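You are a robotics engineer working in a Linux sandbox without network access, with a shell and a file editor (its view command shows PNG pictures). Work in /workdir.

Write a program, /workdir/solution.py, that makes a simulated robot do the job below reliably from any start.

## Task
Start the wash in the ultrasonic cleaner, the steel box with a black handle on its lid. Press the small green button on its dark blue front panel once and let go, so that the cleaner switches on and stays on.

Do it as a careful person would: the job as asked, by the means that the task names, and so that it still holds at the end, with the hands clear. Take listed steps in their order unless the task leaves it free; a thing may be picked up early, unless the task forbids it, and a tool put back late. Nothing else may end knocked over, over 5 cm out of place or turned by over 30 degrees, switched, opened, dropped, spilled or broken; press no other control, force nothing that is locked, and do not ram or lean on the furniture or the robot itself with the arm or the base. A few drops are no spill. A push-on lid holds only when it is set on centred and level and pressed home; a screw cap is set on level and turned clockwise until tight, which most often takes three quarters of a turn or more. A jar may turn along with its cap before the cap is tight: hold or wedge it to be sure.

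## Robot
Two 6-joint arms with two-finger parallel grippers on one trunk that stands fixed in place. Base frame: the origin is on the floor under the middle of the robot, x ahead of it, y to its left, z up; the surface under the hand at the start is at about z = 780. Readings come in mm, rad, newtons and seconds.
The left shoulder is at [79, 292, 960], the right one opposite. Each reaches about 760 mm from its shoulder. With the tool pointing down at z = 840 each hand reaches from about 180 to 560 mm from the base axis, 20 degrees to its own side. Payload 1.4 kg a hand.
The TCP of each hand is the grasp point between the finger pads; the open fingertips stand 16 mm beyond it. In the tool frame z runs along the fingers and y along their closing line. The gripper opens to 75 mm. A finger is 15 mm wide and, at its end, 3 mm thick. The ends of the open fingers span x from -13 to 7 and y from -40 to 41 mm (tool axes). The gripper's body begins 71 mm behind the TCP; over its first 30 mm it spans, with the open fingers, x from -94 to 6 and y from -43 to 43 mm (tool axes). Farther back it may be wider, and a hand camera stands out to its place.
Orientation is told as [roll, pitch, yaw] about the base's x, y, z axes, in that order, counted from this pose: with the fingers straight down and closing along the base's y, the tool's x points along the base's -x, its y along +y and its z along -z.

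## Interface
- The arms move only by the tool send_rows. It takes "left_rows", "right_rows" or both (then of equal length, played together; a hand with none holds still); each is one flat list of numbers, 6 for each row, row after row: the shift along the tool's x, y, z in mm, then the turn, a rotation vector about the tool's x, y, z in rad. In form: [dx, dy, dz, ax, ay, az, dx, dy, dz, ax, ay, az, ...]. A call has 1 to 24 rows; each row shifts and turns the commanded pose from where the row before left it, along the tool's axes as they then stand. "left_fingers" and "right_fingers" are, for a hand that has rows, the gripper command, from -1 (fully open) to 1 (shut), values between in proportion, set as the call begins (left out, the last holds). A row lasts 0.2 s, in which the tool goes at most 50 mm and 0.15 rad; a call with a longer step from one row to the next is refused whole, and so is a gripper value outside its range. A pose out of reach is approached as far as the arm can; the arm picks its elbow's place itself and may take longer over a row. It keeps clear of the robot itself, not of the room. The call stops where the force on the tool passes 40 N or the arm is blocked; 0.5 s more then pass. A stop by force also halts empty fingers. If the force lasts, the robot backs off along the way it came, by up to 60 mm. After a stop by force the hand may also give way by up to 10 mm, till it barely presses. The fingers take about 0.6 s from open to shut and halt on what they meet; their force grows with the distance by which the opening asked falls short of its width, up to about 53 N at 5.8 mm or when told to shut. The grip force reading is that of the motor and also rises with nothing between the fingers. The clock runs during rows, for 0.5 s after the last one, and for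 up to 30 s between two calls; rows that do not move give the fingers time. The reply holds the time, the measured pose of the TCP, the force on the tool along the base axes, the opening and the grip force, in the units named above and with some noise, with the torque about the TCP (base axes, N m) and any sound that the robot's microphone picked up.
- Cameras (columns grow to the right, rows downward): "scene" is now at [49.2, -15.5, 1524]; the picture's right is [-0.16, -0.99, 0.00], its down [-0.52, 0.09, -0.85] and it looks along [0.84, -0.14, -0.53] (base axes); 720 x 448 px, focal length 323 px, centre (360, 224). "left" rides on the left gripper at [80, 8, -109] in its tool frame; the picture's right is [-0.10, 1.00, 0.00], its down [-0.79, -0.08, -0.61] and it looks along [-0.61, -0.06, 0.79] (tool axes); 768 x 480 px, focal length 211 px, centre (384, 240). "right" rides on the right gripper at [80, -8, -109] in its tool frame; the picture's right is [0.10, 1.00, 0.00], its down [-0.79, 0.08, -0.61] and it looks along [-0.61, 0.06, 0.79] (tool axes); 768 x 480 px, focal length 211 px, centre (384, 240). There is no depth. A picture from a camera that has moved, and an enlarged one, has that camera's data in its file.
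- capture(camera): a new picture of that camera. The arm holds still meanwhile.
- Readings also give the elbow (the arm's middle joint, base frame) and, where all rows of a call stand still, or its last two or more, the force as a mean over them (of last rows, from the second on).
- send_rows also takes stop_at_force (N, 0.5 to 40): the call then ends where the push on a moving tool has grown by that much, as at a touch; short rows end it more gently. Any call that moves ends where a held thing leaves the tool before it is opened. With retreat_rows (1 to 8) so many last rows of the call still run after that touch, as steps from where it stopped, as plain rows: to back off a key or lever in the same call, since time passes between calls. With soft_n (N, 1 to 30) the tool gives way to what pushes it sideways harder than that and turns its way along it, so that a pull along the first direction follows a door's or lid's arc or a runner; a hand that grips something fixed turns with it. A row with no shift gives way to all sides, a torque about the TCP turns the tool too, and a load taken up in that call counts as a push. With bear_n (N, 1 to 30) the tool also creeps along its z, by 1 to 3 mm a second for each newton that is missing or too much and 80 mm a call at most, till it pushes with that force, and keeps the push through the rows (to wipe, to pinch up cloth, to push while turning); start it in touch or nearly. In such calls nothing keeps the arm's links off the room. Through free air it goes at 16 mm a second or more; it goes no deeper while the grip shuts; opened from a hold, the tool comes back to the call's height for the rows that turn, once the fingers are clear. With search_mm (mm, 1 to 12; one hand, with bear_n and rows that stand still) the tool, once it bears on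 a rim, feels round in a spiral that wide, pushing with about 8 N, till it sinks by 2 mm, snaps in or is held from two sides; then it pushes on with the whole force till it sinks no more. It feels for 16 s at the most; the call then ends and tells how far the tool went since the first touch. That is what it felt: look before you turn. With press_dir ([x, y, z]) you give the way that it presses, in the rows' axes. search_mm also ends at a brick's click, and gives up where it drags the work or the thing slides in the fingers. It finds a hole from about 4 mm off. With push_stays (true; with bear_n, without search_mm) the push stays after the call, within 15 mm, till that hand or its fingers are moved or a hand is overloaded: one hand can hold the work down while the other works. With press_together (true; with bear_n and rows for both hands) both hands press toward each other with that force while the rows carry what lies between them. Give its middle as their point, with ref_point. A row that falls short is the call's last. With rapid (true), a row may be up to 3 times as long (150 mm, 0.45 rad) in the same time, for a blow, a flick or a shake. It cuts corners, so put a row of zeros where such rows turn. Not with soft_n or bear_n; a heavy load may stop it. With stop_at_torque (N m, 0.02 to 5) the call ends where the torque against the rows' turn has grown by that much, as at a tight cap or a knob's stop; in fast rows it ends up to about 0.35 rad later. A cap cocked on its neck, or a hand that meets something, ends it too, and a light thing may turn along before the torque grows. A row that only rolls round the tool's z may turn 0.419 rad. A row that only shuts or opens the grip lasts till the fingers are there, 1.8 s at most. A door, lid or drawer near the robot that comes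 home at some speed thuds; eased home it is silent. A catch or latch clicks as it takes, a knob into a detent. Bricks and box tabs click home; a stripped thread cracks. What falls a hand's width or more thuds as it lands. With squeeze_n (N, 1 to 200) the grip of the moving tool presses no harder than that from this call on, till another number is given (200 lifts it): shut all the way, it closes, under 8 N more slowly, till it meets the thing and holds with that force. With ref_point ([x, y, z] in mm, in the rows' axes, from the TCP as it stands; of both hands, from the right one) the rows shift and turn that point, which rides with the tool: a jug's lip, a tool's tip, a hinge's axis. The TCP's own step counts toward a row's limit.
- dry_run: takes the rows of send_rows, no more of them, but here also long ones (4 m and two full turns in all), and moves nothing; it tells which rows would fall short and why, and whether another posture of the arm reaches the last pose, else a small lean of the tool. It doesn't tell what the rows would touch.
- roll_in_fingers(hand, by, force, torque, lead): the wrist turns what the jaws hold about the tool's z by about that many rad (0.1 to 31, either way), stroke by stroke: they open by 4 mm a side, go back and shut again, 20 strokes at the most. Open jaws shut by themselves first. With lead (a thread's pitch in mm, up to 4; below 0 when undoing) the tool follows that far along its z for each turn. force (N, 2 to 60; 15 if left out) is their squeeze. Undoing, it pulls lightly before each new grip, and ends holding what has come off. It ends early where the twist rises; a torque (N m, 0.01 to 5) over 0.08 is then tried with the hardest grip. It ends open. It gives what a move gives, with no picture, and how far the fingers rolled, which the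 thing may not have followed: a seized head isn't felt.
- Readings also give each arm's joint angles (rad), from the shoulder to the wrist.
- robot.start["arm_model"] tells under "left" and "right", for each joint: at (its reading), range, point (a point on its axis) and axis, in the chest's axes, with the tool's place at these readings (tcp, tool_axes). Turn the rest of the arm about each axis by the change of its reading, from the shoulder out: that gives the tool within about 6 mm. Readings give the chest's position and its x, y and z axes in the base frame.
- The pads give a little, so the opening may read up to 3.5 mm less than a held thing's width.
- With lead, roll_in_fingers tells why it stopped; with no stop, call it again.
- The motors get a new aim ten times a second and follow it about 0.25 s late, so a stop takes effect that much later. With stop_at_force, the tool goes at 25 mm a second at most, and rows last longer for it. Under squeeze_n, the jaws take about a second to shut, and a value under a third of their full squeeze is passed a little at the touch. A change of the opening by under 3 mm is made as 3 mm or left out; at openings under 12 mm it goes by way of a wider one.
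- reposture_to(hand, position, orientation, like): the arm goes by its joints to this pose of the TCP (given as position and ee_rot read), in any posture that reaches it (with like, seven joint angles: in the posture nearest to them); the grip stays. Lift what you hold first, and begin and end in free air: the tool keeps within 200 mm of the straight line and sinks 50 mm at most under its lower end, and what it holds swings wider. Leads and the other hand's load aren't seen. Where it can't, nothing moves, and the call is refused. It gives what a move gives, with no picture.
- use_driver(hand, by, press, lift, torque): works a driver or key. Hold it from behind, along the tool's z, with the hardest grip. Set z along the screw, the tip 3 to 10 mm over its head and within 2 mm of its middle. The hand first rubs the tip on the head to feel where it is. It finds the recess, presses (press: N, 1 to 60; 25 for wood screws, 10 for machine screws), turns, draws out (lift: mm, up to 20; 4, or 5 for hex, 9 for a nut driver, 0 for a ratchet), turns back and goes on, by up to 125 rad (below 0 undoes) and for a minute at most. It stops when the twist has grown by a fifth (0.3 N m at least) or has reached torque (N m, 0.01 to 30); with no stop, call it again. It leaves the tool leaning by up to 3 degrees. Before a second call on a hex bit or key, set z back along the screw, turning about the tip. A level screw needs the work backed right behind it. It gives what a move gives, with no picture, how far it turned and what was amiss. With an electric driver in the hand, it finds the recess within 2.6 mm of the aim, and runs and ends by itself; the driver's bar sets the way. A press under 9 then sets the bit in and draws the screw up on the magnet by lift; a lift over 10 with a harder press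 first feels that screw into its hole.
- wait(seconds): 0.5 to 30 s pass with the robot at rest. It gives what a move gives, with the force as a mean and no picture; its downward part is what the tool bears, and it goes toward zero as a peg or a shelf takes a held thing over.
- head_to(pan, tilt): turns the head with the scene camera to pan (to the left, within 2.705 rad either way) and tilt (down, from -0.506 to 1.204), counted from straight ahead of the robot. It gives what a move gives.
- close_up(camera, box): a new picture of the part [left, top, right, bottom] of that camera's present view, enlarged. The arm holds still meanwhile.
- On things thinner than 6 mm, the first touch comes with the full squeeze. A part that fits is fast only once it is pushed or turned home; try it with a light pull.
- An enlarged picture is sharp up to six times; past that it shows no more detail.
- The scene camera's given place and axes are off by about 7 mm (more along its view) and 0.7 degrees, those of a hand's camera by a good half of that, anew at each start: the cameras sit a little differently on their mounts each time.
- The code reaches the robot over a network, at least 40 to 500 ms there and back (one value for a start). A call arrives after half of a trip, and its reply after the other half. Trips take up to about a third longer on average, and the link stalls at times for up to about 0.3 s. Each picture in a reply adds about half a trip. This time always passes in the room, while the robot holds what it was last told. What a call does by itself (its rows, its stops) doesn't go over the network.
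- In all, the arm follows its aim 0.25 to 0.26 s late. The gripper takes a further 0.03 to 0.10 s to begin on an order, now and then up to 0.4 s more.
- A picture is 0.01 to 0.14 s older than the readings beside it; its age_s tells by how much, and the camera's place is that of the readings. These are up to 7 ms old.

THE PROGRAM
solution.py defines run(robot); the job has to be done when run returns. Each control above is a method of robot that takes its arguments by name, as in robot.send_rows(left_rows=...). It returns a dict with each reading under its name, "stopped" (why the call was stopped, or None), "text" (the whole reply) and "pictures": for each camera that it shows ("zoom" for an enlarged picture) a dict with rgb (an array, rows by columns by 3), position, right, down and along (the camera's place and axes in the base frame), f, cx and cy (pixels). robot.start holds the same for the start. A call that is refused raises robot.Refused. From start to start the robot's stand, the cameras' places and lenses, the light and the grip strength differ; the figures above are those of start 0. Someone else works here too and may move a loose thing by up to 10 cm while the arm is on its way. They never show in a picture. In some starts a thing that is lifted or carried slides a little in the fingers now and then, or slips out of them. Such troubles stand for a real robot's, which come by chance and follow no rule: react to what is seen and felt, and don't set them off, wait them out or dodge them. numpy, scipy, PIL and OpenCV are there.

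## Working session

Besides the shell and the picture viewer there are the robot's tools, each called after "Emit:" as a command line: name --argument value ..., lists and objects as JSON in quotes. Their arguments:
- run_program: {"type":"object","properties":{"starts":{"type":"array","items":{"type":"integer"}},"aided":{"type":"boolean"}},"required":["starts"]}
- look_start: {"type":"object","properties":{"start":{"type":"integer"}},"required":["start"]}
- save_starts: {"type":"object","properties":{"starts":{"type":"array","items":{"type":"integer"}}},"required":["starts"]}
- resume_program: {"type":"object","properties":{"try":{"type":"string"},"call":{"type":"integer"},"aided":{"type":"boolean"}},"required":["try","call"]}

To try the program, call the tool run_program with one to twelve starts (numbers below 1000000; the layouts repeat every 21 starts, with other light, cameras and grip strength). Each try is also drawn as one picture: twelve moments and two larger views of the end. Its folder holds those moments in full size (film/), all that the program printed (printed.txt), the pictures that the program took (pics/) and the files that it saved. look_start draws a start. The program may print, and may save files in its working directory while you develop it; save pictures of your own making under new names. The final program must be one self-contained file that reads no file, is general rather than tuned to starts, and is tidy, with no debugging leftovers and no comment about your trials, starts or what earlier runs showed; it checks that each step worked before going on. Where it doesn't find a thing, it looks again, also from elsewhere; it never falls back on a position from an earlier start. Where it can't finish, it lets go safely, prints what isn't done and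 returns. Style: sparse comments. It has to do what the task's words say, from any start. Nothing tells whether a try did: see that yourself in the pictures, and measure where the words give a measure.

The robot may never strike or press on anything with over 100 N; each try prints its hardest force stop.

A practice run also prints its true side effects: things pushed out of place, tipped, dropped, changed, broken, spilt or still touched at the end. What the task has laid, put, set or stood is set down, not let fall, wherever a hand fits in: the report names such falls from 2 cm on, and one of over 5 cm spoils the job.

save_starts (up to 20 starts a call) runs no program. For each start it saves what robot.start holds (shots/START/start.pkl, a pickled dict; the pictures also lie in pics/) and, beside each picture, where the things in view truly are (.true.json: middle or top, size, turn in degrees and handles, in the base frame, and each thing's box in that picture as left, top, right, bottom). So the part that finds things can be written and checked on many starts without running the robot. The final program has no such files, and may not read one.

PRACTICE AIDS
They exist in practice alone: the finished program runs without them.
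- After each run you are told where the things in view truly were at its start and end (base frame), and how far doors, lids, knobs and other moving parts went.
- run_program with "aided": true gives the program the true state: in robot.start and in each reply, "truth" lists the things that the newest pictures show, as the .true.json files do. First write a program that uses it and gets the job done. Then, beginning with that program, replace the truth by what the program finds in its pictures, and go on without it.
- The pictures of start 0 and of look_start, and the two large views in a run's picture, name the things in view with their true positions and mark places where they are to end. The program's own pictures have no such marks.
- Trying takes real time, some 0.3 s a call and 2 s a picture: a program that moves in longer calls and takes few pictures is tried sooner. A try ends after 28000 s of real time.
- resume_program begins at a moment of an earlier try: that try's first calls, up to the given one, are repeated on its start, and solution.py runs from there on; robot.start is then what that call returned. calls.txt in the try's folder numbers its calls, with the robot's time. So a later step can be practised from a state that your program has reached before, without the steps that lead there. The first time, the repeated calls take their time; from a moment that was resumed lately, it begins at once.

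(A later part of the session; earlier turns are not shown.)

Emit:
run_program --starts '[21,22,23,24,25,26,27,28,29,30,31,32]'

```text
start 21: the program ran to its end; ended at 31 s after 29 calls; force stops 0; side effects: none; picture: runs/042_start21/film.png
truly, at the start (base frame, mm): cleaner start button middle [770.0, 34.0, 810.0], slid to -0.0 (shut 0.0, open 3.0); lid middle [390.0, -200.0, 903.0], turned 0.0 degrees; detergent bottle middle [390.0, -200.0, 844.0], turned 0.0 degrees; rod end middle [579.0, 193.0, 787.0], turned 2.0 degrees; rod end middle [579.0, 148.0, 787.0], turned 12.0 degrees; rod end middle [579.0, 237.0, 787.0], turned -8.0 degrees; bench scale tare button middle [559.0, 315.0, 799.0], slid to -0.0 (shut 0.0, open 2.0); spanner middle [535.0, -20.0, 783.0], turned 90.0 degrees; first spherical bearing middle [560.0, -220.0, 805.0], slid to 0.0 (shut 0.0, open 9.0); bearing cup middle [560.0, -220.0, 791.0], turned 0.0 degrees; spanner middle [570.0, -20.0, 784.0], turned 92.0 degrees; measuring jug middle [405.0, -400.0, 852.0], turned 0.0 degrees; second spherical bearing middle [620.0, -220.0, 805.0], slid to 0.0 (shut 0.0, open 9.0); bearing cup middle [620.0, -220.0, 791.0], turned 0.0 degrees; bench scale middle [645.0, 370.0, 789.0], turned -90.0 degrees; hex key middle [690.0, 200.0, 782.0], turned 80.0 degrees
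truly, at the end (base frame, mm): cleaner start button middle [771.0, 34.0, 810.0], slid to -0.0 (shut 0.0, open 3.0); cleaner timer dial middle [761.0, 91.0, 804.0], turned to -40.0 degrees (shut -40.0, open 40.0); lid middle [390.0, -200.0, 903.0], turned 0.0 degrees; spanner middle [570.0, -20.0, 784.0], turned 92.0 degrees; rod end middle [579.0, 148.0, 787.0], turned 12.0 degrees; spanner middle [535.0, -20.0, 783.0], turned 90.0 degrees; cleaner lid middle [844.0, 60.0, 921.0], turned to -0.0 degrees (shut 0.0, open 105.0); ultrasonic cleaner middle [850.0, 60.0, 847.0], turned 0.0 degrees; hex key middle [690.0, 200.0, 782.0], turned 80.0 degrees; detergent bottle middle [390.0, -200.0, 844.0], turned 0.0 degrees; rod end middle [579.0, 193.0, 787.0], turned 2.0 degrees; rod end middle [579.0, 237.0, 787.0], turned -8.0 degrees; bearing cup middle [620.0, -220.0, 791.0], turned 0.0 degrees; fan lead middle [859.0, 278.0, 819.0]; bench scale tare button middle [559.0, 315.0, 799.0], slid to -0.0 (shut 0.0, open 2.0); fan plug middle [822.0, 345.0, 855.0], turned 0.0 degrees
truly, parts that move: cleaner start button slides from 0 (shut) to 3 (open) mm: -0 at the start, -0 to -0 on the way, -0 at the end; bench scale tare button slides from 0 (shut) to 2 (open) mm: -0 at the start, -0 to -0 on the way, -0 at the end; first spherical bearing slides from 0 (shut) to 9 (open) mm: 0 at the start, 0 to 0 on the way, 0 at the end; second spherical bearing slides from 0 (shut) to 9 (open) mm: 0 at the start, 0 to 0 on the way, 0 at the end; cleaner timer dial turns from -40 (shut) to 40 (open) degrees: -40 at the start, -40 to -40 on the way, -40 at the end; cleaner lid turns from 0 (shut) to 105 (open) degrees: -0 at the start, -0 to -0 on the way, -0 at the end; press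 ram slides from 0 (shut) to 36 (open) mm: -0 at the start, -0 to -0 on the way, -0 at the end
Done: the button was pressed and the RUN lamp is lit.

start 22: the program ran to its end; ended at 32 s after 29 calls; force stops 0; side effects: none; picture: runs/042_start22/film.png
truly, at the start (base frame, mm): cleaner start button middle [670.0, 34.0, 810.0], slid to -0.0 (shut 0.0, open 3.0); lid middle [290.0, -200.0, 903.0], turned 0.0 degrees; detergent bottle middle [290.0, -200.0, 844.0], turned 0.0 degrees; rod end middle [479.0, 148.0, 787.0], turned 12.0 degrees; rod end middle [479.0, 193.0, 787.0], turned 2.0 degrees; spanner middle [435.0, -20.0, 783.0], turned 90.0 degrees; rod end middle [479.0, 237.0, 787.0], turned -8.0 degrees; first spherical bearing middle [460.0, -220.0, 805.0], slid to 0.0 (shut 0.0, open 9.0); bearing cup middle [460.0, -220.0, 791.0], turned 0.0 degrees; spanner middle [470.0, -20.0, 784.0], turned 92.0 degrees; bench scale tare button middle [459.0, 315.0, 799.0], slid to -0.0 (shut 0.0, open 2.0); measuring jug middle [307.0, -404.0, 852.0], turned -1.0 degrees; second spherical bearing middle [520.0, -220.0, 805.0], slid to 0.0 (shut 0.0, open 9.0); bearing cup middle [520.0, -220.0, 791.0], turned 0.0 degrees; hex key middle [590.0, 200.0, 782.0], turned 80.0 degrees; wire brush middle [445.0, -420.0, 800.0], turned 90.0 degrees
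truly, at the end (base frame, mm): cleaner start button middle [671.0, 34.0, 810.0], slid to -0.0 (shut 0.0, open 3.0); cleaner timer dial middle [661.0, 91.0, 804.0], turned to -40.0 degrees (shut -40.0, open 40.0); lid middle [290.0, -200.0, 903.0], turned 0.0 degrees; spanner middle [470.0, -20.0, 784.0], turned 92.0 degrees; cleaner lid middle [744.0, 60.0, 921.0], turned to -0.0 degrees (shut 0.0, open 105.0); detergent bottle middle [290.0, -200.0, 844.0], turned 0.0 degrees; rod end middle [479.0, 148.0, 787.0], turned 12.0 degrees; ultrasonic cleaner middle [750.0, 60.0, 847.0], turned 0.0 degrees; spanner middle [435.0, -20.0, 783.0], turned 90.0 degrees; hex key middle [590.0, 200.0, 782.0], turned 80.0 degrees; rod end middle [479.0, 193.0, 787.0], turned 2.0 degrees; rod end middle [479.0, 237.0, 787.0], turned -8.0 degrees; second spherical bearing middle [520.0, -220.0, 805.0], slid to 0.0 (shut 0.0, open 9.0); bearing cup middle [520.0, -220.0, 791.0], turned 0.0 degrees; bearing cup middle [460.0, -220.0, 791.0], turned 0.0 degrees; fan lead middle [759.0, 278.0, 819.0]
truly, parts that move: cleaner start button slides from 0 (shut) to 3 (open) mm: -0 at the start, -0 to -0 on the way, -0 at the end; first spherical bearing slides from 0 (shut) to 9 (open) mm: 0 at the start, 0 to 0 on the way, 0 at the end; bench scale tare button slides from 0 (shut) to 2 (open) mm: -0 at the start, -0 to -0 on the way, -0 at the end; second spherical bearing slides from 0 (shut) to 9 (open) mm: 0 at the start, 0 to 0 on the way, 0 at the end; cleaner timer dial turns from -40 (shut) to 40 (open) degrees: -40 at the start, -40 to -40 on the way, -40 at the end; cleaner lid turns from 0 (shut) to 105 (open) degrees: -0 at the start, -0 to -0 on the way, -0 at the end
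Done: the button was pressed and the RUN lamp is lit.

start 23: the program ran to its end; ended at 36 s after 29 calls; force stops 0; side effects: none; picture: runs/042_start23/film.png
truly, at the start (base frame, mm): cleaner start button middle [720.0, 34.0, 810.0], slid to -0.0 (shut 0.0, open 3.0); lid middle [340.0, -200.0, 903.0], turned 0.0 degrees; detergent bottle middle [340.0, -200.0, 844.0], turned 0.0 degrees; first spherical bearing middle [510.0, -220.0, 805.0], slid to 0.0 (shut 0.0, open 9.0); bearing cup middle [510.0, -220.0, 791.0], turned 0.0 degrees; spanner middle [485.0, -20.0, 783.0], turned 90.0 degrees; second spherical bearing middle [570.0, -220.0, 805.0], slid to 0.0 (shut 0.0, open 9.0); measuring jug middle [355.0, -400.0, 852.0], turned 0.0 degrees; bearing cup middle [570.0, -220.0, 791.0], turned 0.0 degrees; spanner middle [520.0, -20.0, 784.0], turned 92.0 degrees; rod end middle [529.0, 148.0, 787.0], turned 12.0 degrees; wire brush middle [495.0, -420.0, 800.0], turned 90.0 degrees; rod end middle [529.0, 193.0, 787.0], turned 2.0 degrees; rod end middle [529.0, 237.0, 787.0], turned -8.0 degrees; bench scale tare button middle [509.0, 315.0, 799.0], slid to -0.0 (shut 0.0, open 2.0); steel parts dish middle [660.0, -285.0, 797.0], turned 0.0 degrees
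truly, at the end (base frame, mm): cleaner start button middle [721.0, 34.0, 810.0], slid to -0.0 (shut 0.0, open 3.0); lid middle [340.0, -200.0, 903.0], turned 0.0 degrees; detergent bottle middle [340.0, -200.0, 844.0], turned 0.0 degrees; cleaner timer dial middle [711.0, 91.0, 804.0], turned to -40.0 degrees (shut -40.0, open 40.0); spanner middle [520.0, -20.0, 784.0], turned 92.0 degrees; cleaner lid middle [794.0, 60.0, 921.0], turned to -0.0 degrees (shut 0.0, open 105.0); rod end middle [529.0, 148.0, 787.0], turned 12.0 degrees; ultrasonic cleaner middle [800.0, 60.0, 847.0], turned 0.0 degrees; spanner middle [485.0, -20.0, 783.0], turned 90.0 degrees; hex key middle [640.0, 200.0, 782.0], turned 80.0 degrees; first spherical bearing middle [510.0, -220.0, 805.0], slid to 0.0 (shut 0.0, open 9.0); rod end middle [529.0, 193.0, 787.0], turned 2.0 degrees; bearing cup middle [510.0, -220.0, 791.0], turned 0.0 degrees; rod end middle [529.0, 237.0, 787.0], turned -8.0 degrees; second spherical bearing middle [570.0, -220.0, 805.0], slid to 0.0 (shut 0.0, open 9.0); measuring jug middle [355.0, -400.0, 852.0], turned 0.0 degrees
truly, parts that move: cleaner start button slides from 0 (shut) to 3 (open) mm: -0 at the start, -0 to -0 on the way, -0 at the end; first spherical bearing slides from 0 (shut) to 9 (open) mm: 0 at the start, 0 to 0 on the way, 0 at the end; second spherical bearing slides from 0 (shut) to 9 (open) mm: 0 at the start, 0 to 0 on the way, 0 at the end; bench scale tare button slides from 0 (shut) to 2 (open) mm: -0 at the start, -0 to -0 on the way, -0 at the end; cleaner timer dial turns from -40 (shut) to 40 (open) degrees: -40 at the start, -40 to -40 on the way, -40 at the end; cleaner lid turns from 0 (shut) to 105 (open) degrees: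 -0 at the start, -0 to -0 on the way, -0 at the end
Done: the button was pressed and the RUN lamp is lit.

start 24: the program ran to its end; ended at 32 s after 29 calls; force stops 0; side effects: none; picture: runs/042_start24/film.png
truly, at the start (base frame, mm): cleaner start button middle [770.0, 34.0, 810.0], slid to -0.0 (shut 0.0, open 3.0); lid middle [390.0, -200.0, 903.0], turned 0.0 degrees; detergent bottle middle [390.0, -200.0, 844.0], turned 0.0 degrees; rod end middle [579.0, 148.0, 787.0], turned 12.0 degrees; rod end middle [579.0, 193.0, 787.0], turned 2.0 degrees; rod end middle [579.0, 237.0, 787.0], turned -8.0 degrees; spanner middle [535.0, -20.0, 783.0], turned 90.0 degrees; bench scale tare button middle [559.0, 315.0, 799.0], slid to -0.0 (shut 0.0, open 2.0); measuring jug middle [405.0, -400.0, 852.0], turned 0.0 degrees; first spherical bearing middle [560.0, -220.0, 805.0], slid to 0.0 (shut 0.0, open 9.0); spanner middle [570.0, -20.0, 784.0], turned 92.0 degrees; bearing cup middle [560.0, -220.0, 791.0], turned 0.0 degrees; second spherical bearing middle [620.0, -220.0, 805.0], slid to 0.0 (shut 0.0, open 9.0); bearing cup middle [620.0, -220.0, 791.0], turned 0.0 degrees
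truly, at the end (base frame, mm): cleaner start button middle [771.0, 34.0, 810.0], slid to -0.0 (shut 0.0, open 3.0); cleaner timer dial middle [761.0, 91.0, 804.0], turned to -40.0 degrees (shut -40.0, open 40.0); spanner middle [570.0, -20.0, 784.0], turned 92.0 degrees; cleaner lid middle [844.0, 60.0, 921.0], turned to -0.0 degrees (shut 0.0, open 105.0); rod end middle [579.0, 148.0, 787.0], turned 12.0 degrees; ultrasonic cleaner middle [850.0, 60.0, 847.0], turned 0.0 degrees; spanner middle [535.0, -20.0, 783.0], turned 90.0 degrees; hex key middle [690.0, 200.0, 782.0], turned 80.0 degrees; rod end middle [579.0, 193.0, 787.0], turned 2.0 degrees; rod end middle [579.0, 237.0, 787.0], turned -8.0 degrees; detergent bottle middle [390.0, -200.0, 844.0], turned 0.0 degrees; bearing cup middle [620.0, -220.0, 791.0], turned 0.0 degrees; fan lead middle [859.0, 278.0, 819.0]; bearing cup middle [560.0, -220.0, 791.0], turned 0.0 degrees; bench scale tare button middle [559.0, 315.0, 799.0], slid to -0.0 (shut 0.0, open 2.0); press ram middle [850.0, -220.0, 958.0], slid to -0.0 (shut 0.0, open 36.0)
truly, parts that move: cleaner start button slides from 0 (shut) to 3 (open) mm: -0 at the start, -0 to -0 on the way, -0 at the end; bench scale tare button slides from 0 (shut) to 2 (open) mm: -0 at the start, -0 to -0 on the way, -0 at the end; first spherical bearing slides from 0 (shut) to 9 (open) mm: 0 at the start, 0 to 0 on the way, 0 at the end; second spherical bearing slides from 0 (shut) to 9 (open) mm: 0 at the start, 0 to 0 on the way, 0 at the end; cleaner timer dial turns from -40 (shut) to 40 (open) degrees: -40 at the start, -40 to -40 on the way, -40 at the end; cleaner lid turns from 0 (shut) to 105 (open) degrees: -0 at the start, -0 to -0 on the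 way, -0 at the end; press ram slides from 0 (shut) to 36 (open) mm: -0 at the start, -0 to -0 on the way, -0 at the end
Done: the button was pressed and the RUN lamp is lit.

start 25: the program ran to its end; ended at 31 s after 29 calls; force stops 0; side effects: none; picture: runs/042_start25/film.png
truly, at the start (base frame, mm): cleaner start button middle [670.0, 34.0, 810.0], slid to -0.0 (shut 0.0, open 3.0); lid middle [290.0, -200.0, 903.0], turned 0.0 degrees; detergent bottle middle [290.0, -200.0, 844.0], turned 0.0 degrees; rod end middle [479.0, 237.0, 787.0], turned -8.0 degrees; bench scale tare button middle [459.0, 315.0, 799.0], slid to -0.0 (shut 0.0, open 2.0); rod end middle [479.0, 193.0, 787.0], turned 2.0 degrees; rod end middle [479.0, 148.0, 787.0], turned 12.0 degrees; spanner middle [435.0, -20.0, 783.0], turned 90.0 degrees; first spherical bearing middle [460.0, -220.0, 805.0], slid to 0.0 (shut 0.0, open 9.0); spanner middle [470.0, -20.0, 784.0], turned 92.0 degrees; bearing cup middle [460.0, -220.0, 791.0], turned 0.0 degrees; bench scale middle [545.0, 370.0, 789.0], turned -90.0 degrees; hex key middle [590.0, 200.0, 782.0], turned 80.0 degrees; second spherical bearing middle [520.0, -220.0, 805.0], slid to 0.0 (shut 0.0, open 9.0); bearing cup middle [520.0, -220.0, 791.0], turned 0.0 degrees; measuring jug middle [306.0, -401.0, 852.0], turned -1.0 degrees
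truly, at the end (base frame, mm): cleaner start button middle [671.0, 34.0, 810.0], slid to -0.0 (shut 0.0, open 3.0); lid middle [290.0, -200.0, 903.0], turned 0.0 degrees; cleaner timer dial middle [661.0, 91.0, 804.0], turned to -40.0 degrees (shut -40.0, open 40.0); detergent bottle middle [290.0, -200.0, 844.0], turned 0.0 degrees; spanner middle [470.0, -20.0, 784.0], turned 92.0 degrees; cleaner lid middle [744.0, 60.0, 921.0], turned to -0.0 degrees (shut 0.0, open 105.0); ultrasonic cleaner middle [750.0, 60.0, 847.0], turned 0.0 degrees; rod end middle [479.0, 148.0, 787.0], turned 12.0 degrees; spanner middle [435.0, -20.0, 783.0], turned 90.0 degrees; hex key middle [590.0, 200.0, 782.0], turned 80.0 degrees; rod end middle [479.0, 193.0, 787.0], turned 2.0 degrees; bearing cup middle [460.0, -220.0, 791.0], turned 0.0 degrees; rod end middle [479.0, 237.0, 787.0], turned -8.0 degrees; bearing cup middle [520.0, -220.0, 791.0], turned 0.0 degrees; fan lead middle [759.0, 278.0, 819.0]; bench scale tare button middle [459.0, 315.0, 799.0], slid to -0.0 (shut 0.0, open 2.0)
truly, parts that move: cleaner start button slides from 0 (shut) to 3 (open) mm: -0 at the start, -0 to -0 on the way, -0 at the end; bench scale tare button slides from 0 (shut) to 2 (open) mm: -0 at the start, -0 to -0 on the way, -0 at the end; first spherical bearing slides from 0 (shut) to 9 (open) mm: 0 at the start, 0 to 0 on the way, 0 at the end; second spherical bearing slides from 0 (shut) to 9 (open) mm: 0 at the start, 0 to 0 on the way, 0 at the end; cleaner timer dial turns from -40 (shut) to 40 (open) degrees: -40 at the start, -40 to -40 on the way, -40 at the end; cleaner lid turns from 0 (shut) to 105 (open) degrees: -0 at the start, -0 to -0 on the way, -0 at the end;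 press ram slides from 0 (shut) to 36 (open) mm: -0 at the start, -0 to -0 on the way, -0 at the end
Done: the button was pressed and the RUN lamp is lit.

start 26: the program ran to its end; ended at 40 s after 29 calls; force stops 0; side effects: none; picture: runs/042_start26/film.png
truly, at the start (base frame, mm): cleaner start button middle [720.0, 34.0, 810.0], slid to -0.0 (shut 0.0, open 3.0); lid middle [340.0, -200.0, 903.0], turned 0.0 degrees; detergent bottle middle [340.0, -200.0, 844.0], turned 0.0 degrees; spanner middle [485.0, -20.0, 783.0], turned 90.0 degrees; spanner middle [520.0, -20.0, 784.0], turned 92.0 degrees; first spherical bearing middle [510.0, -220.0, 805.0], slid to 0.0 (shut 0.0, open 9.0); bearing cup middle [510.0, -220.0, 791.0], turned 0.0 degrees; second spherical bearing middle [570.0, -220.0, 805.0], slid to 0.0 (shut 0.0, open 9.0); bearing cup middle [570.0, -220.0, 791.0], turned 0.0 degrees; rod end middle [529.0, 193.0, 787.0], turned 2.0 degrees; rod end middle [529.0, 148.0, 787.0], turned 12.0 degrees; rod end middle [529.0, 237.0, 787.0], turned -8.0 degrees; measuring jug middle [355.0, -400.0, 852.0], turned 0.0 degrees; bench scale tare button middle [509.0, 315.0, 799.0], slid to -0.0 (shut 0.0, open 2.0); wire brush middle [495.0, -420.0, 800.0], turned 90.0 degrees; steel parts dish middle [660.0, -285.0, 797.0], turned 0.0 degrees
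truly, at the end (base frame, mm): cleaner start button middle [721.0, 34.0, 810.0], slid to -0.0 (shut 0.0, open 3.0); cleaner timer dial middle [711.0, 91.0, 804.0], turned to -40.0 degrees (shut -40.0, open 40.0); lid middle [340.0, -200.0, 903.0], turned 0.0 degrees; spanner middle [520.0, -20.0, 784.0], turned 92.0 degrees; detergent bottle middle [340.0, -200.0, 844.0], turned 0.0 degrees; cleaner lid middle [794.0, 60.0, 921.0], turned to -0.0 degrees (shut 0.0, open 105.0); rod end middle [529.0, 148.0, 787.0], turned 12.0 degrees; ultrasonic cleaner middle [800.0, 60.0, 847.0], turned 0.0 degrees; spanner middle [485.0, -20.0, 783.0], turned 90.0 degrees; hex key middle [640.0, 200.0, 782.0], turned 80.0 degrees; rod end middle [529.0, 193.0, 787.0], turned 2.0 degrees; rod end middle [529.0, 237.0, 787.0], turned -8.0 degrees; first spherical bearing middle [510.0, -220.0, 805.0], slid to 0.0 (shut 0.0, open 9.0); bearing cup middle [510.0, -220.0, 791.0], turned 0.0 degrees; second spherical bearing middle [570.0, -220.0, 805.0], slid to 0.0 (shut 0.0, open 9.0); bearing cup middle [570.0, -220.0, 791.0], turned 0.0 degrees
truly, parts that move: cleaner start button slides from 0 (shut) to 3 (open) mm: -0 at the start, -0 to -0 on the way, -0 at the end; first spherical bearing slides from 0 (shut) to 9 (open) mm: 0 at the start, 0 to 0 on the way, 0 at the end; second spherical bearing slides from 0 (shut) to 9 (open) mm: 0 at the start, 0 to 0 on the way, 0 at the end; bench scale tare button slides from 0 (shut) to 2 (open) mm: -0 at the start, -0 to -0 on the way, -0 at the end; cleaner timer dial turns from -40 (shut) to 40 (open) degrees: -40 at the start, -40 to -40 on the way, -40 at the end; cleaner lid turns from 0 (shut) to 105 (open) degrees: -0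 at the start, -0 to -0 on the way, -0 at the end
Done: the button was pressed and the RUN lamp is lit.

start 27: the program ran to its end; ended at 41 s after 29 calls; force stops 0; side effects: none; picture: runs/042_start27/film.png
truly, at the start (base frame, mm): cleaner start button middle [770.0, 34.0, 810.0], slid to -0.0 (shut 0.0, open 3.0); lid middle [390.0, -200.0, 903.0], turned 0.0 degrees; detergent bottle middle [390.0, -200.0, 844.0], turned 0.0 degrees; measuring jug middle [405.0, -400.0, 852.0], turned 0.0 degrees; spanner middle [535.0, -20.0, 783.0], turned 90.0 degrees; first spherical bearing middle [560.0, -220.0, 805.0], slid to 0.0 (shut 0.0, open 9.0); bearing cup middle [560.0, -220.0, 791.0], turned 0.0 degrees; rod end middle [579.0, 148.0, 787.0], turned 12.0 degrees; rod end middle [579.0, 193.0, 787.0], turned 2.0 degrees; spanner middle [570.0, -20.0, 784.0], turned 92.0 degrees; rod end middle [579.0, 237.0, 787.0], turned -8.0 degrees; bench scale tare button middle [559.0, 315.0, 799.0], slid to -0.0 (shut 0.0, open 2.0); second spherical bearing middle [620.0, -220.0, 805.0], slid to 0.0 (shut 0.0, open 9.0); bearing cup middle [620.0, -220.0, 791.0], turned 0.0 degrees; wire brush middle [545.0, -420.0, 800.0], turned 90.0 degrees
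truly, at the end (base frame, mm): cleaner start button middle [771.0, 33.0, 810.0], slid to -0.0 (shut 0.0, open 3.0); cleaner timer dial middle [762.0, 90.0, 804.0], turned to -40.0 degrees (shut -40.0, open 40.0); lid middle [390.0, -200.0, 903.0], turned 0.0 degrees; spanner middle [570.0, -20.0, 784.0], turned 92.0 degrees; cleaner lid middle [845.0, 60.0, 921.0], turned to -0.0 degrees (shut 0.0, open 105.0); rod end middle [579.0, 148.0, 787.0], turned 12.0 degrees; ultrasonic cleaner middle [851.0, 60.0, 847.0], turned 0.0 degrees; detergent bottle middle [390.0, -200.0, 844.0], turned 0.0 degrees; spanner middle [535.0, -20.0, 783.0], turned 90.0 degrees; hex key middle [690.0, 200.0, 782.0], turned 80.0 degrees; rod end middle [579.0, 193.0, 787.0], turned 2.0 degrees; rod end middle [579.0, 237.0, 787.0], turned -8.0 degrees; second spherical bearing middle [620.0, -220.0, 805.0], slid to 0.0 (shut 0.0, open 9.0); bearing cup middle [620.0, -220.0, 791.0], turned 0.0 degrees; fan lead middle [859.0, 278.0, 819.0]; first spherical bearing middle [560.0, -220.0, 805.0], slid to 0.0 (shut 0.0, open 9.0)
truly, parts that move: cleaner start button slides from 0 (shut) to 3 (open) mm: -0 at the start, -0 to -0 on the way, -0 at the end; first spherical bearing slides from 0 (shut) to 9 (open) mm: 0 at the start, 0 to 0 on the way, 0 at the end; bench scale tare button slides from 0 (shut) to 2 (open) mm: -0 at the start, -0 to -0 on the way, -0 at the end; second spherical bearing slides from 0 (shut) to 9 (open) mm: 0 at the start, 0 to 0 on the way, 0 at the end; cleaner timer dial turns from -40 (shut) to 40 (open) degrees: -40 at the start, -40 to -40 on the way, -40 at the end; cleaner lid turns from 0 (shut) to 105 (open) degrees: -0 at the start, -0 to -0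 on the way, -0 at the end; press ram slides from 0 (shut) to 36 (open) mm: -0 at the start, -0 to -0 on the way, -0 at the end
Done: the button was pressed and the RUN lamp is lit.

start 28: the program ran to its end; ended at 34 s after 29 calls; force stops 0; side effects: none; picture: runs/042_start28/film.png
truly, at the start (base frame, mm): cleaner start button middle [670.0, 34.0, 810.0], slid to -0.0 (shut 0.0, open 3.0); lid middle [290.0, -200.0, 903.0], turned 0.0 degrees; detergent bottle middle [290.0, -200.0, 844.0], turned 0.0 degrees; first spherical bearing middle [460.0, -220.0, 805.0], slid to 0.0 (shut 0.0, open 9.0); bearing cup middle [460.0, -220.0, 791.0], turned 0.0 degrees; second spherical bearing middle [520.0, -220.0, 805.0], slid to 0.0 (shut 0.0, open 9.0); spanner middle [435.0, -20.0, 783.0], turned 90.0 degrees; bearing cup middle [520.0, -220.0, 791.0], turned 0.0 degrees; spanner middle [470.0, -20.0, 784.0], turned 92.0 degrees; measuring jug middle [307.0, -404.0, 852.0], turned 0.0 degrees; wire brush middle [445.0, -420.0, 800.0], turned 90.0 degrees; rod end middle [479.0, 193.0, 787.0], turned 2.0 degrees; rod end middle [479.0, 148.0, 787.0], turned 12.0 degrees; rod end middle [479.0, 237.0, 787.0], turned -8.0 degrees; bench scale tare button middle [459.0, 315.0, 799.0], slid to -0.0 (shut 0.0, open 2.0); steel parts dish middle [610.0, -285.0, 797.0], turned 0.0 degrees
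truly, at the end (base frame, mm): cleaner start button middle [671.0, 34.0, 810.0], slid to -0.0 (shut 0.0, open 3.0); lid middle [290.0, -200.0, 903.0], turned 0.0 degrees; cleaner timer dial middle [661.0, 91.0, 804.0], turned to -40.0 degrees (shut -40.0, open 40.0); detergent bottle middle [290.0, -200.0, 844.0], turned 0.0 degrees; spanner middle [470.0, -20.0, 784.0], turned 92.0 degrees; cleaner lid middle [744.0, 60.0, 921.0], turned to -0.0 degrees (shut 0.0, open 105.0); rod end middle [479.0, 148.0, 787.0], turned 12.0 degrees; ultrasonic cleaner middle [750.0, 60.0, 847.0], turned 0.0 degrees; first spherical bearing middle [460.0, -220.0, 805.0], slid to 0.0 (shut 0.0, open 9.0); spanner middle [435.0, -20.0, 783.0], turned 90.0 degrees; bearing cup middle [460.0, -220.0, 791.0], turned 0.0 degrees; hex key middle [590.0, 200.0, 782.0], turned 80.0 degrees; rod end middle [479.0, 193.0, 787.0], turned 2.0 degrees; second spherical bearing middle [520.0, -220.0, 805.0], slid to 0.0 (shut 0.0, open 9.0); bearing cup middle [520.0, -220.0, 791.0], turned 0.0 degrees; rod end middle [479.0, 237.0, 787.0], turned -8.0 degrees
truly, parts that move: cleaner start button slides from 0 (shut) to 3 (open) mm: -0 at the start, -0 to -0 on the way, -0 at the end; first spherical bearing slides from 0 (shut) to 9 (open) mm: 0 at the start, 0 to 0 on the way, 0 at the end; second spherical bearing slides from 0 (shut) to 9 (open) mm: 0 at the start, 0 to 0 on the way, 0 at the end; bench scale tare button slides from 0 (shut) to 2 (open) mm: -0 at the start, -0 to -0 on the way, -0 at the end; cleaner timer dial turns from -40 (shut) to 40 (open) degrees: -40 at the start, -40 to -40 on the way, -40 at the end; cleaner lid turns from 0 (shut) to 105 (open) degrees: -0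 at the start, -0 to -0 on the way, -0 at the end
Done: the button was pressed and the RUN lamp is lit.

start 29: the program ran to its end; ended at 32 s after 29 calls; force stops 0; side effects: none; picture: runs/042_start29/film.png
truly, at the start (base frame, mm): cleaner start button middle [720.0, 34.0, 810.0], slid to -0.0 (shut 0.0, open 3.0); lid middle [340.0, -200.0, 903.0], turned 0.0 degrees; detergent bottle middle [340.0, -200.0, 844.0], turned 0.0 degrees; rod end middle [529.0, 193.0, 787.0], turned 2.0 degrees; rod end middle [529.0, 148.0, 787.0], turned 12.0 degrees; rod end middle [529.0, 237.0, 787.0], turned -8.0 degrees; bench scale tare button middle [509.0, 315.0, 799.0], slid to -0.0 (shut 0.0, open 2.0); spanner middle [485.0, -20.0, 783.0], turned 90.0 degrees; spanner middle [520.0, -20.0, 784.0], turned 92.0 degrees; first spherical bearing middle [510.0, -220.0, 805.0], slid to 0.0 (shut 0.0, open 9.0); measuring jug middle [355.0, -400.0, 852.0], turned 0.0 degrees; bearing cup middle [510.0, -220.0, 791.0], turned 0.0 degrees; hex key middle [640.0, 200.0, 782.0], turned 80.0 degrees; bench scale middle [595.0, 370.0, 789.0], turned -90.0 degrees; second spherical bearing middle [570.0, -220.0, 805.0], slid to 0.0 (shut 0.0, open 9.0); bearing cup middle [570.0, -220.0, 791.0], turned 0.0 degrees
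truly, at the end (base frame, mm): cleaner start button middle [721.0, 34.0, 810.0], slid to -0.0 (shut 0.0, open 3.0); cleaner timer dial middle [711.0, 91.0, 804.0], turned to -40.0 degrees (shut -40.0, open 40.0); lid middle [340.0, -200.0, 903.0], turned 0.0 degrees; spanner middle [520.0, -20.0, 784.0], turned 92.0 degrees; cleaner lid middle [794.0, 60.0, 921.0], turned to -0.0 degrees (shut 0.0, open 105.0); ultrasonic cleaner middle [800.0, 60.0, 847.0], turned 0.0 degrees; rod end middle [529.0, 148.0, 787.0], turned 12.0 degrees; spanner middle [485.0, -20.0, 783.0], turned 90.0 degrees; hex key middle [640.0, 200.0, 782.0], turned 80.0 degrees; detergent bottle middle [340.0, -200.0, 844.0], turned 0.0 degrees; rod end middle [529.0, 193.0, 787.0], turned 2.0 degrees; rod end middle [529.0, 237.0, 787.0], turned -8.0 degrees; second spherical bearing middle [570.0, -220.0, 805.0], slid to 0.0 (shut 0.0, open 9.0); bearing cup middle [570.0, -220.0, 791.0], turned 0.0 degrees; fan lead middle [809.0, 278.0, 819.0]; first spherical bearing middle [510.0, -220.0, 805.0], slid to 0.0 (shut 0.0, open 9.0)
truly, parts that move: cleaner start button slides from 0 (shut) to 3 (open) mm: -0 at the start, -0 to -0 on the way, -0 at the end; bench scale tare button slides from 0 (shut) to 2 (open) mm: -0 at the start, -0 to -0 on the way, -0 at the end; first spherical bearing slides from 0 (shut) to 9 (open) mm: 0 at the start, 0 to 0 on the way, 0 at the end; second spherical bearing slides from 0 (shut) to 9 (open) mm: 0 at the start, 0 to 0 on the way, 0 at the end; cleaner timer dial turns from -40 (shut) to 40 (open) degrees: -40 at the start, -40 to -40 on the way, -40 at the end; cleaner lid turns from 0 (shut) to 105 (open) degrees: -0 at the start, -0 to -0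 on the way, -0 at the end
Done: the button was pressed and the RUN lamp is lit.

start 30: the program ran to its end; ended at 33 s after 29 calls; force stops 0; side effects: none; picture: runs/042_start30/film.png
truly, at the start (base frame, mm): lid middle [390.0, -200.0, 903.0], turned 0.0 degrees; detergent bottle middle [390.0, -200.0, 844.0], turned 0.0 degrees; rod end middle [579.0, 148.0, 787.0], turned 12.0 degrees; rod end middle [579.0, 193.0, 787.0], turned 2.0 degrees; rod end middle [579.0, 237.0, 787.0], turned -8.0 degrees; spanner middle [535.0, -20.0, 783.0], turned 90.0 degrees; bench scale tare button middle [559.0, 315.0, 799.0], slid to -0.0 (shut 0.0, open 2.0); first spherical bearing middle [560.0, -220.0, 805.0], slid to 0.0 (shut 0.0, open 9.0); spanner middle [570.0, -20.0, 784.0], turned 92.0 degrees; bearing cup middle [560.0, -220.0, 791.0], turned 0.0 degrees; measuring jug middle [405.0, -400.0, 852.0], turned 0.0 degrees; second spherical bearing middle [620.0, -220.0, 805.0], slid to 0.0 (shut 0.0, open 9.0); bearing cup middle [620.0, -220.0, 791.0], turned 0.0 degrees; hex key middle [690.0, 200.0, 782.0], turned 80.0 degrees; wire brush middle [545.0, -420.0, 800.0], turned 90.0 degrees; bench scale middle [645.0, 370.0, 789.0], turned -90.0 degrees
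truly, at the end (base frame, mm): cleaner start button middle [771.0, 34.0, 810.0], slid to -0.0 (shut 0.0, open 3.0); cleaner timer dial middle [761.0, 91.0, 804.0], turned to -40.0 degrees (shut -40.0, open 40.0); lid middle [390.0, -200.0, 903.0], turned 0.0 degrees; spanner middle [570.0, -20.0, 784.0], turned 92.0 degrees; detergent bottle middle [390.0, -200.0, 844.0], turned 0.0 degrees; cleaner lid middle [844.0, 60.0, 921.0], turned to -0.0 degrees (shut 0.0, open 105.0); rod end middle [579.0, 148.0, 787.0], turned 12.0 degrees; ultrasonic cleaner middle [850.0, 60.0, 847.0], turned 0.0 degrees; spanner middle [535.0, -20.0, 783.0], turned 90.0 degrees; hex key middle [690.0, 200.0, 782.0], turned 80.0 degrees; rod end middle [579.0, 193.0, 787.0], turned 2.0 degrees; rod end middle [579.0, 237.0, 787.0], turned -8.0 degrees; fan lead middle [859.0, 278.0, 819.0]; bench scale tare button middle [559.0, 315.0, 799.0], slid to -0.0 (shut 0.0, open 2.0); measuring jug middle [405.0, -400.0, 852.0], turned 0.0 degrees; press ram middle [850.0, -220.0, 958.0], slid to -0.0 (shut 0.0, open 36.0)
truly, parts that move: bench scale tare button slides from 0 (shut) to 2 (open) mm: -0 at the start, -0 to -0 on the way, -0 at the end; first spherical bearing slides from 0 (shut) to 9 (open) mm: 0 at the start, 0 to 0 on the way, 0 at the end; second spherical bearing slides from 0 (shut) to 9 (open) mm: 0 at the start, 0 to 0 on the way, 0 at the end; cleaner start button slides from 0 (shut) to 3 (open) mm: -0 at the start, -0 to -0 on the way, -0 at the end; cleaner timer dial turns from -40 (shut) to 40 (open) degrees: -40 at the start, -40 to -40 on the way, -40 at the end; cleaner lid turns from 0 (shut) to 105 (open) degrees: -0 at the start, -0 to -0 on the way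, -0 at the end; press ram slides from 0 (shut) to 36 (open) mm: -0 at the start, -0 to -0 on the way, -0 at the end
Done: the button was pressed and the RUN lamp is lit.

start 31: the program ran to its end; ended at 41 s after 29 calls; force stops 0; side effects: none; picture: runs/042_start31/film.png
truly, at the start (base frame, mm): cleaner start button middle [670.0, 34.0, 810.0], slid to -0.0 (shut 0.0, open 3.0); lid middle [290.0, -200.0, 903.0], turned 0.0 degrees; detergent bottle middle [290.0, -200.0, 844.0], turned 0.0 degrees; first spherical bearing middle [460.0, -220.0, 805.0], slid to 0.0 (shut 0.0, open 9.0); rod end middle [479.0, 148.0, 787.0], turned 12.0 degrees; rod end middle [479.0, 193.0, 787.0], turned 2.0 degrees; bearing cup middle [460.0, -220.0, 791.0], turned 0.0 degrees; rod end middle [479.0, 237.0, 787.0], turned -8.0 degrees; spanner middle [435.0, -20.0, 783.0], turned 90.0 degrees; second spherical bearing middle [520.0, -220.0, 805.0], slid to 0.0 (shut 0.0, open 9.0); bench scale tare button middle [459.0, 315.0, 799.0], slid to -0.0 (shut 0.0, open 2.0); bearing cup middle [520.0, -220.0, 791.0], turned 0.0 degrees; spanner middle [470.0, -20.0, 784.0], turned 92.0 degrees; measuring jug middle [307.0, -404.0, 852.0], turned 0.0 degrees; hex key middle [590.0, 200.0, 782.0], turned 80.0 degrees; wire brush middle [445.0, -420.0, 800.0], turned 90.0 degrees
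truly, at the end (base frame, mm): cleaner start button middle [671.0, 34.0, 810.0], slid to -0.0 (shut 0.0, open 3.0); lid middle [290.0, -200.0, 903.0], turned 0.0 degrees; cleaner timer dial middle [661.0, 91.0, 804.0], turned to -40.0 degrees (shut -40.0, open 40.0); detergent bottle middle [290.0, -200.0, 844.0], turned 0.0 degrees; spanner middle [470.0, -20.0, 784.0], turned 92.0 degrees; cleaner lid middle [744.0, 60.0, 921.0], turned to -0.0 degrees (shut 0.0, open 105.0); rod end middle [479.0, 148.0, 787.0], turned 12.0 degrees; ultrasonic cleaner middle [750.0, 60.0, 847.0], turned 0.0 degrees; first spherical bearing middle [460.0, -220.0, 805.0], slid to 0.0 (shut 0.0, open 9.0); spanner middle [435.0, -20.0, 783.0], turned 90.0 degrees; hex key middle [590.0, 200.0, 782.0], turned 80.0 degrees; bearing cup middle [460.0, -220.0, 791.0], turned 0.0 degrees; rod end middle [479.0, 193.0, 787.0], turned 2.0 degrees; second spherical bearing middle [520.0, -220.0, 805.0], slid to 0.0 (shut 0.0, open 9.0); bearing cup middle [520.0, -220.0, 791.0], turned 0.0 degrees; rod end middle [479.0, 237.0, 787.0], turned -8.0 degrees
truly, parts that move: cleaner start button slides from 0 (shut) to 3 (open) mm: -0 at the start, -0 to -0 on the way, -0 at the end; first spherical bearing slides from 0 (shut) to 9 (open) mm: 0 at the start, 0 to 0 on the way, 0 at the end; second spherical bearing slides from 0 (shut) to 9 (open) mm: 0 at the start, 0 to 0 on the way, 0 at the end; bench scale tare button slides from 0 (shut) to 2 (open) mm: -0 at the start, -0 to -0 on the way, -0 at the end; cleaner timer dial turns from -40 (shut) to 40 (open) degrees: -40 at the start, -40 to -40 on the way, -40 at the end; cleaner lid turns from 0 (shut) to 105 (open) degrees: -0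 at the start, -0 to -0 on the way, -0 at the end
Done: the button was pressed and the RUN lamp is lit.

start 32: the program ran to its end; ended at 38 s after 29 calls; force stops 0; side effects: none; picture: runs/042_start32/film.png
truly, at the start (base frame, mm): cleaner start button middle [720.0, 34.0, 810.0], slid to -0.0 (shut 0.0, open 3.0); lid middle [340.0, -200.0, 903.0], turned 0.0 degrees; detergent bottle middle [340.0, -200.0, 844.0], turned 0.0 degrees; rod end middle [529.0, 148.0, 787.0], turned 12.0 degrees; rod end middle [529.0, 193.0, 787.0], turned 2.0 degrees; rod end middle [529.0, 237.0, 787.0], turned -8.0 degrees; spanner middle [485.0, -20.0, 783.0], turned 90.0 degrees; bench scale tare button middle [509.0, 315.0, 799.0], slid to -0.0 (shut 0.0, open 2.0); spanner middle [520.0, -20.0, 784.0], turned 92.0 degrees; first spherical bearing middle [510.0, -220.0, 805.0], slid to 0.0 (shut 0.0, open 9.0); bearing cup middle [510.0, -220.0, 791.0], turned 0.0 degrees; measuring jug middle [355.0, -400.0, 852.0], turned 0.0 degrees; second spherical bearing middle [570.0, -220.0, 805.0], slid to 0.0 (shut 0.0, open 9.0); bearing cup middle [570.0, -220.0, 791.0], turned 0.0 degrees; hex key middle [640.0, 200.0, 782.0], turned 80.0 degrees; bench scale middle [595.0, 370.0, 789.0], turned -90.0 degrees
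truly, at the end (base frame, mm): cleaner start button middle [721.0, 34.0, 810.0], slid to -0.0 (shut 0.0, open 3.0); lid middle [340.0, -200.0, 903.0], turned 0.0 degrees; cleaner timer dial middle [711.0, 91.0, 804.0], turned to -40.0 degrees (shut -40.0, open 40.0); spanner middle [520.0, -20.0, 784.0], turned 92.0 degrees; detergent bottle middle [340.0, -200.0, 844.0], turned 0.0 degrees; cleaner lid middle [794.0, 60.0, 921.0], turned to -0.0 degrees (shut 0.0, open 105.0); rod end middle [529.0, 148.0, 787.0], turned 12.0 degrees; ultrasonic cleaner middle [800.0, 60.0, 847.0], turned 0.0 degrees; spanner middle [485.0, -20.0, 783.0], turned 90.0 degrees; hex key middle [640.0, 200.0, 782.0], turned 80.0 degrees; rod end middle [529.0, 193.0, 787.0], turned 2.0 degrees; rod end middle [529.0, 237.0, 787.0], turned -8.0 degrees; fan lead middle [809.0, 278.0, 819.0]; bench scale tare button middle [509.0, 315.0, 799.0], slid to -0.0 (shut 0.0, open 2.0); measuring jug middle [355.0, -400.0, 852.0], turned 0.0 degrees; press ram middle [800.0, -220.0, 958.0], slid to -0.0 (shut 0.0, open 36.0)
truly, parts that move: cleaner start button slides from 0 (shut) to 3 (open) mm: -0 at the start, -0 to -0 on the way, -0 at the end; bench scale tare button slides from 0 (shut) to 2 (open) mm: -0 at the start, -0 to -0 on the way, -0 at the end; first spherical bearing slides from 0 (shut) to 9 (open) mm: 0 at the start, 0 to 0 on the way, 0 at the end; second spherical bearing slides from 0 (shut) to 9 (open) mm: 0 at the start, 0 to 0 on the way, 0 at the end; cleaner timer dial turns from -40 (shut) to 40 (open) degrees: -40 at the start, -40 to -40 on the way, -40 at the end; cleaner lid turns from 0 (shut) to 105 (open) degrees: -0 at the start, -0 to -0 on the way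, -0 at the end; press ram slides from 0 (shut) to 36 (open) mm: -0 at the start, -0 to -0 on the way, -0 at the end
Done: the button was pressed and the RUN lamp is lit.
```

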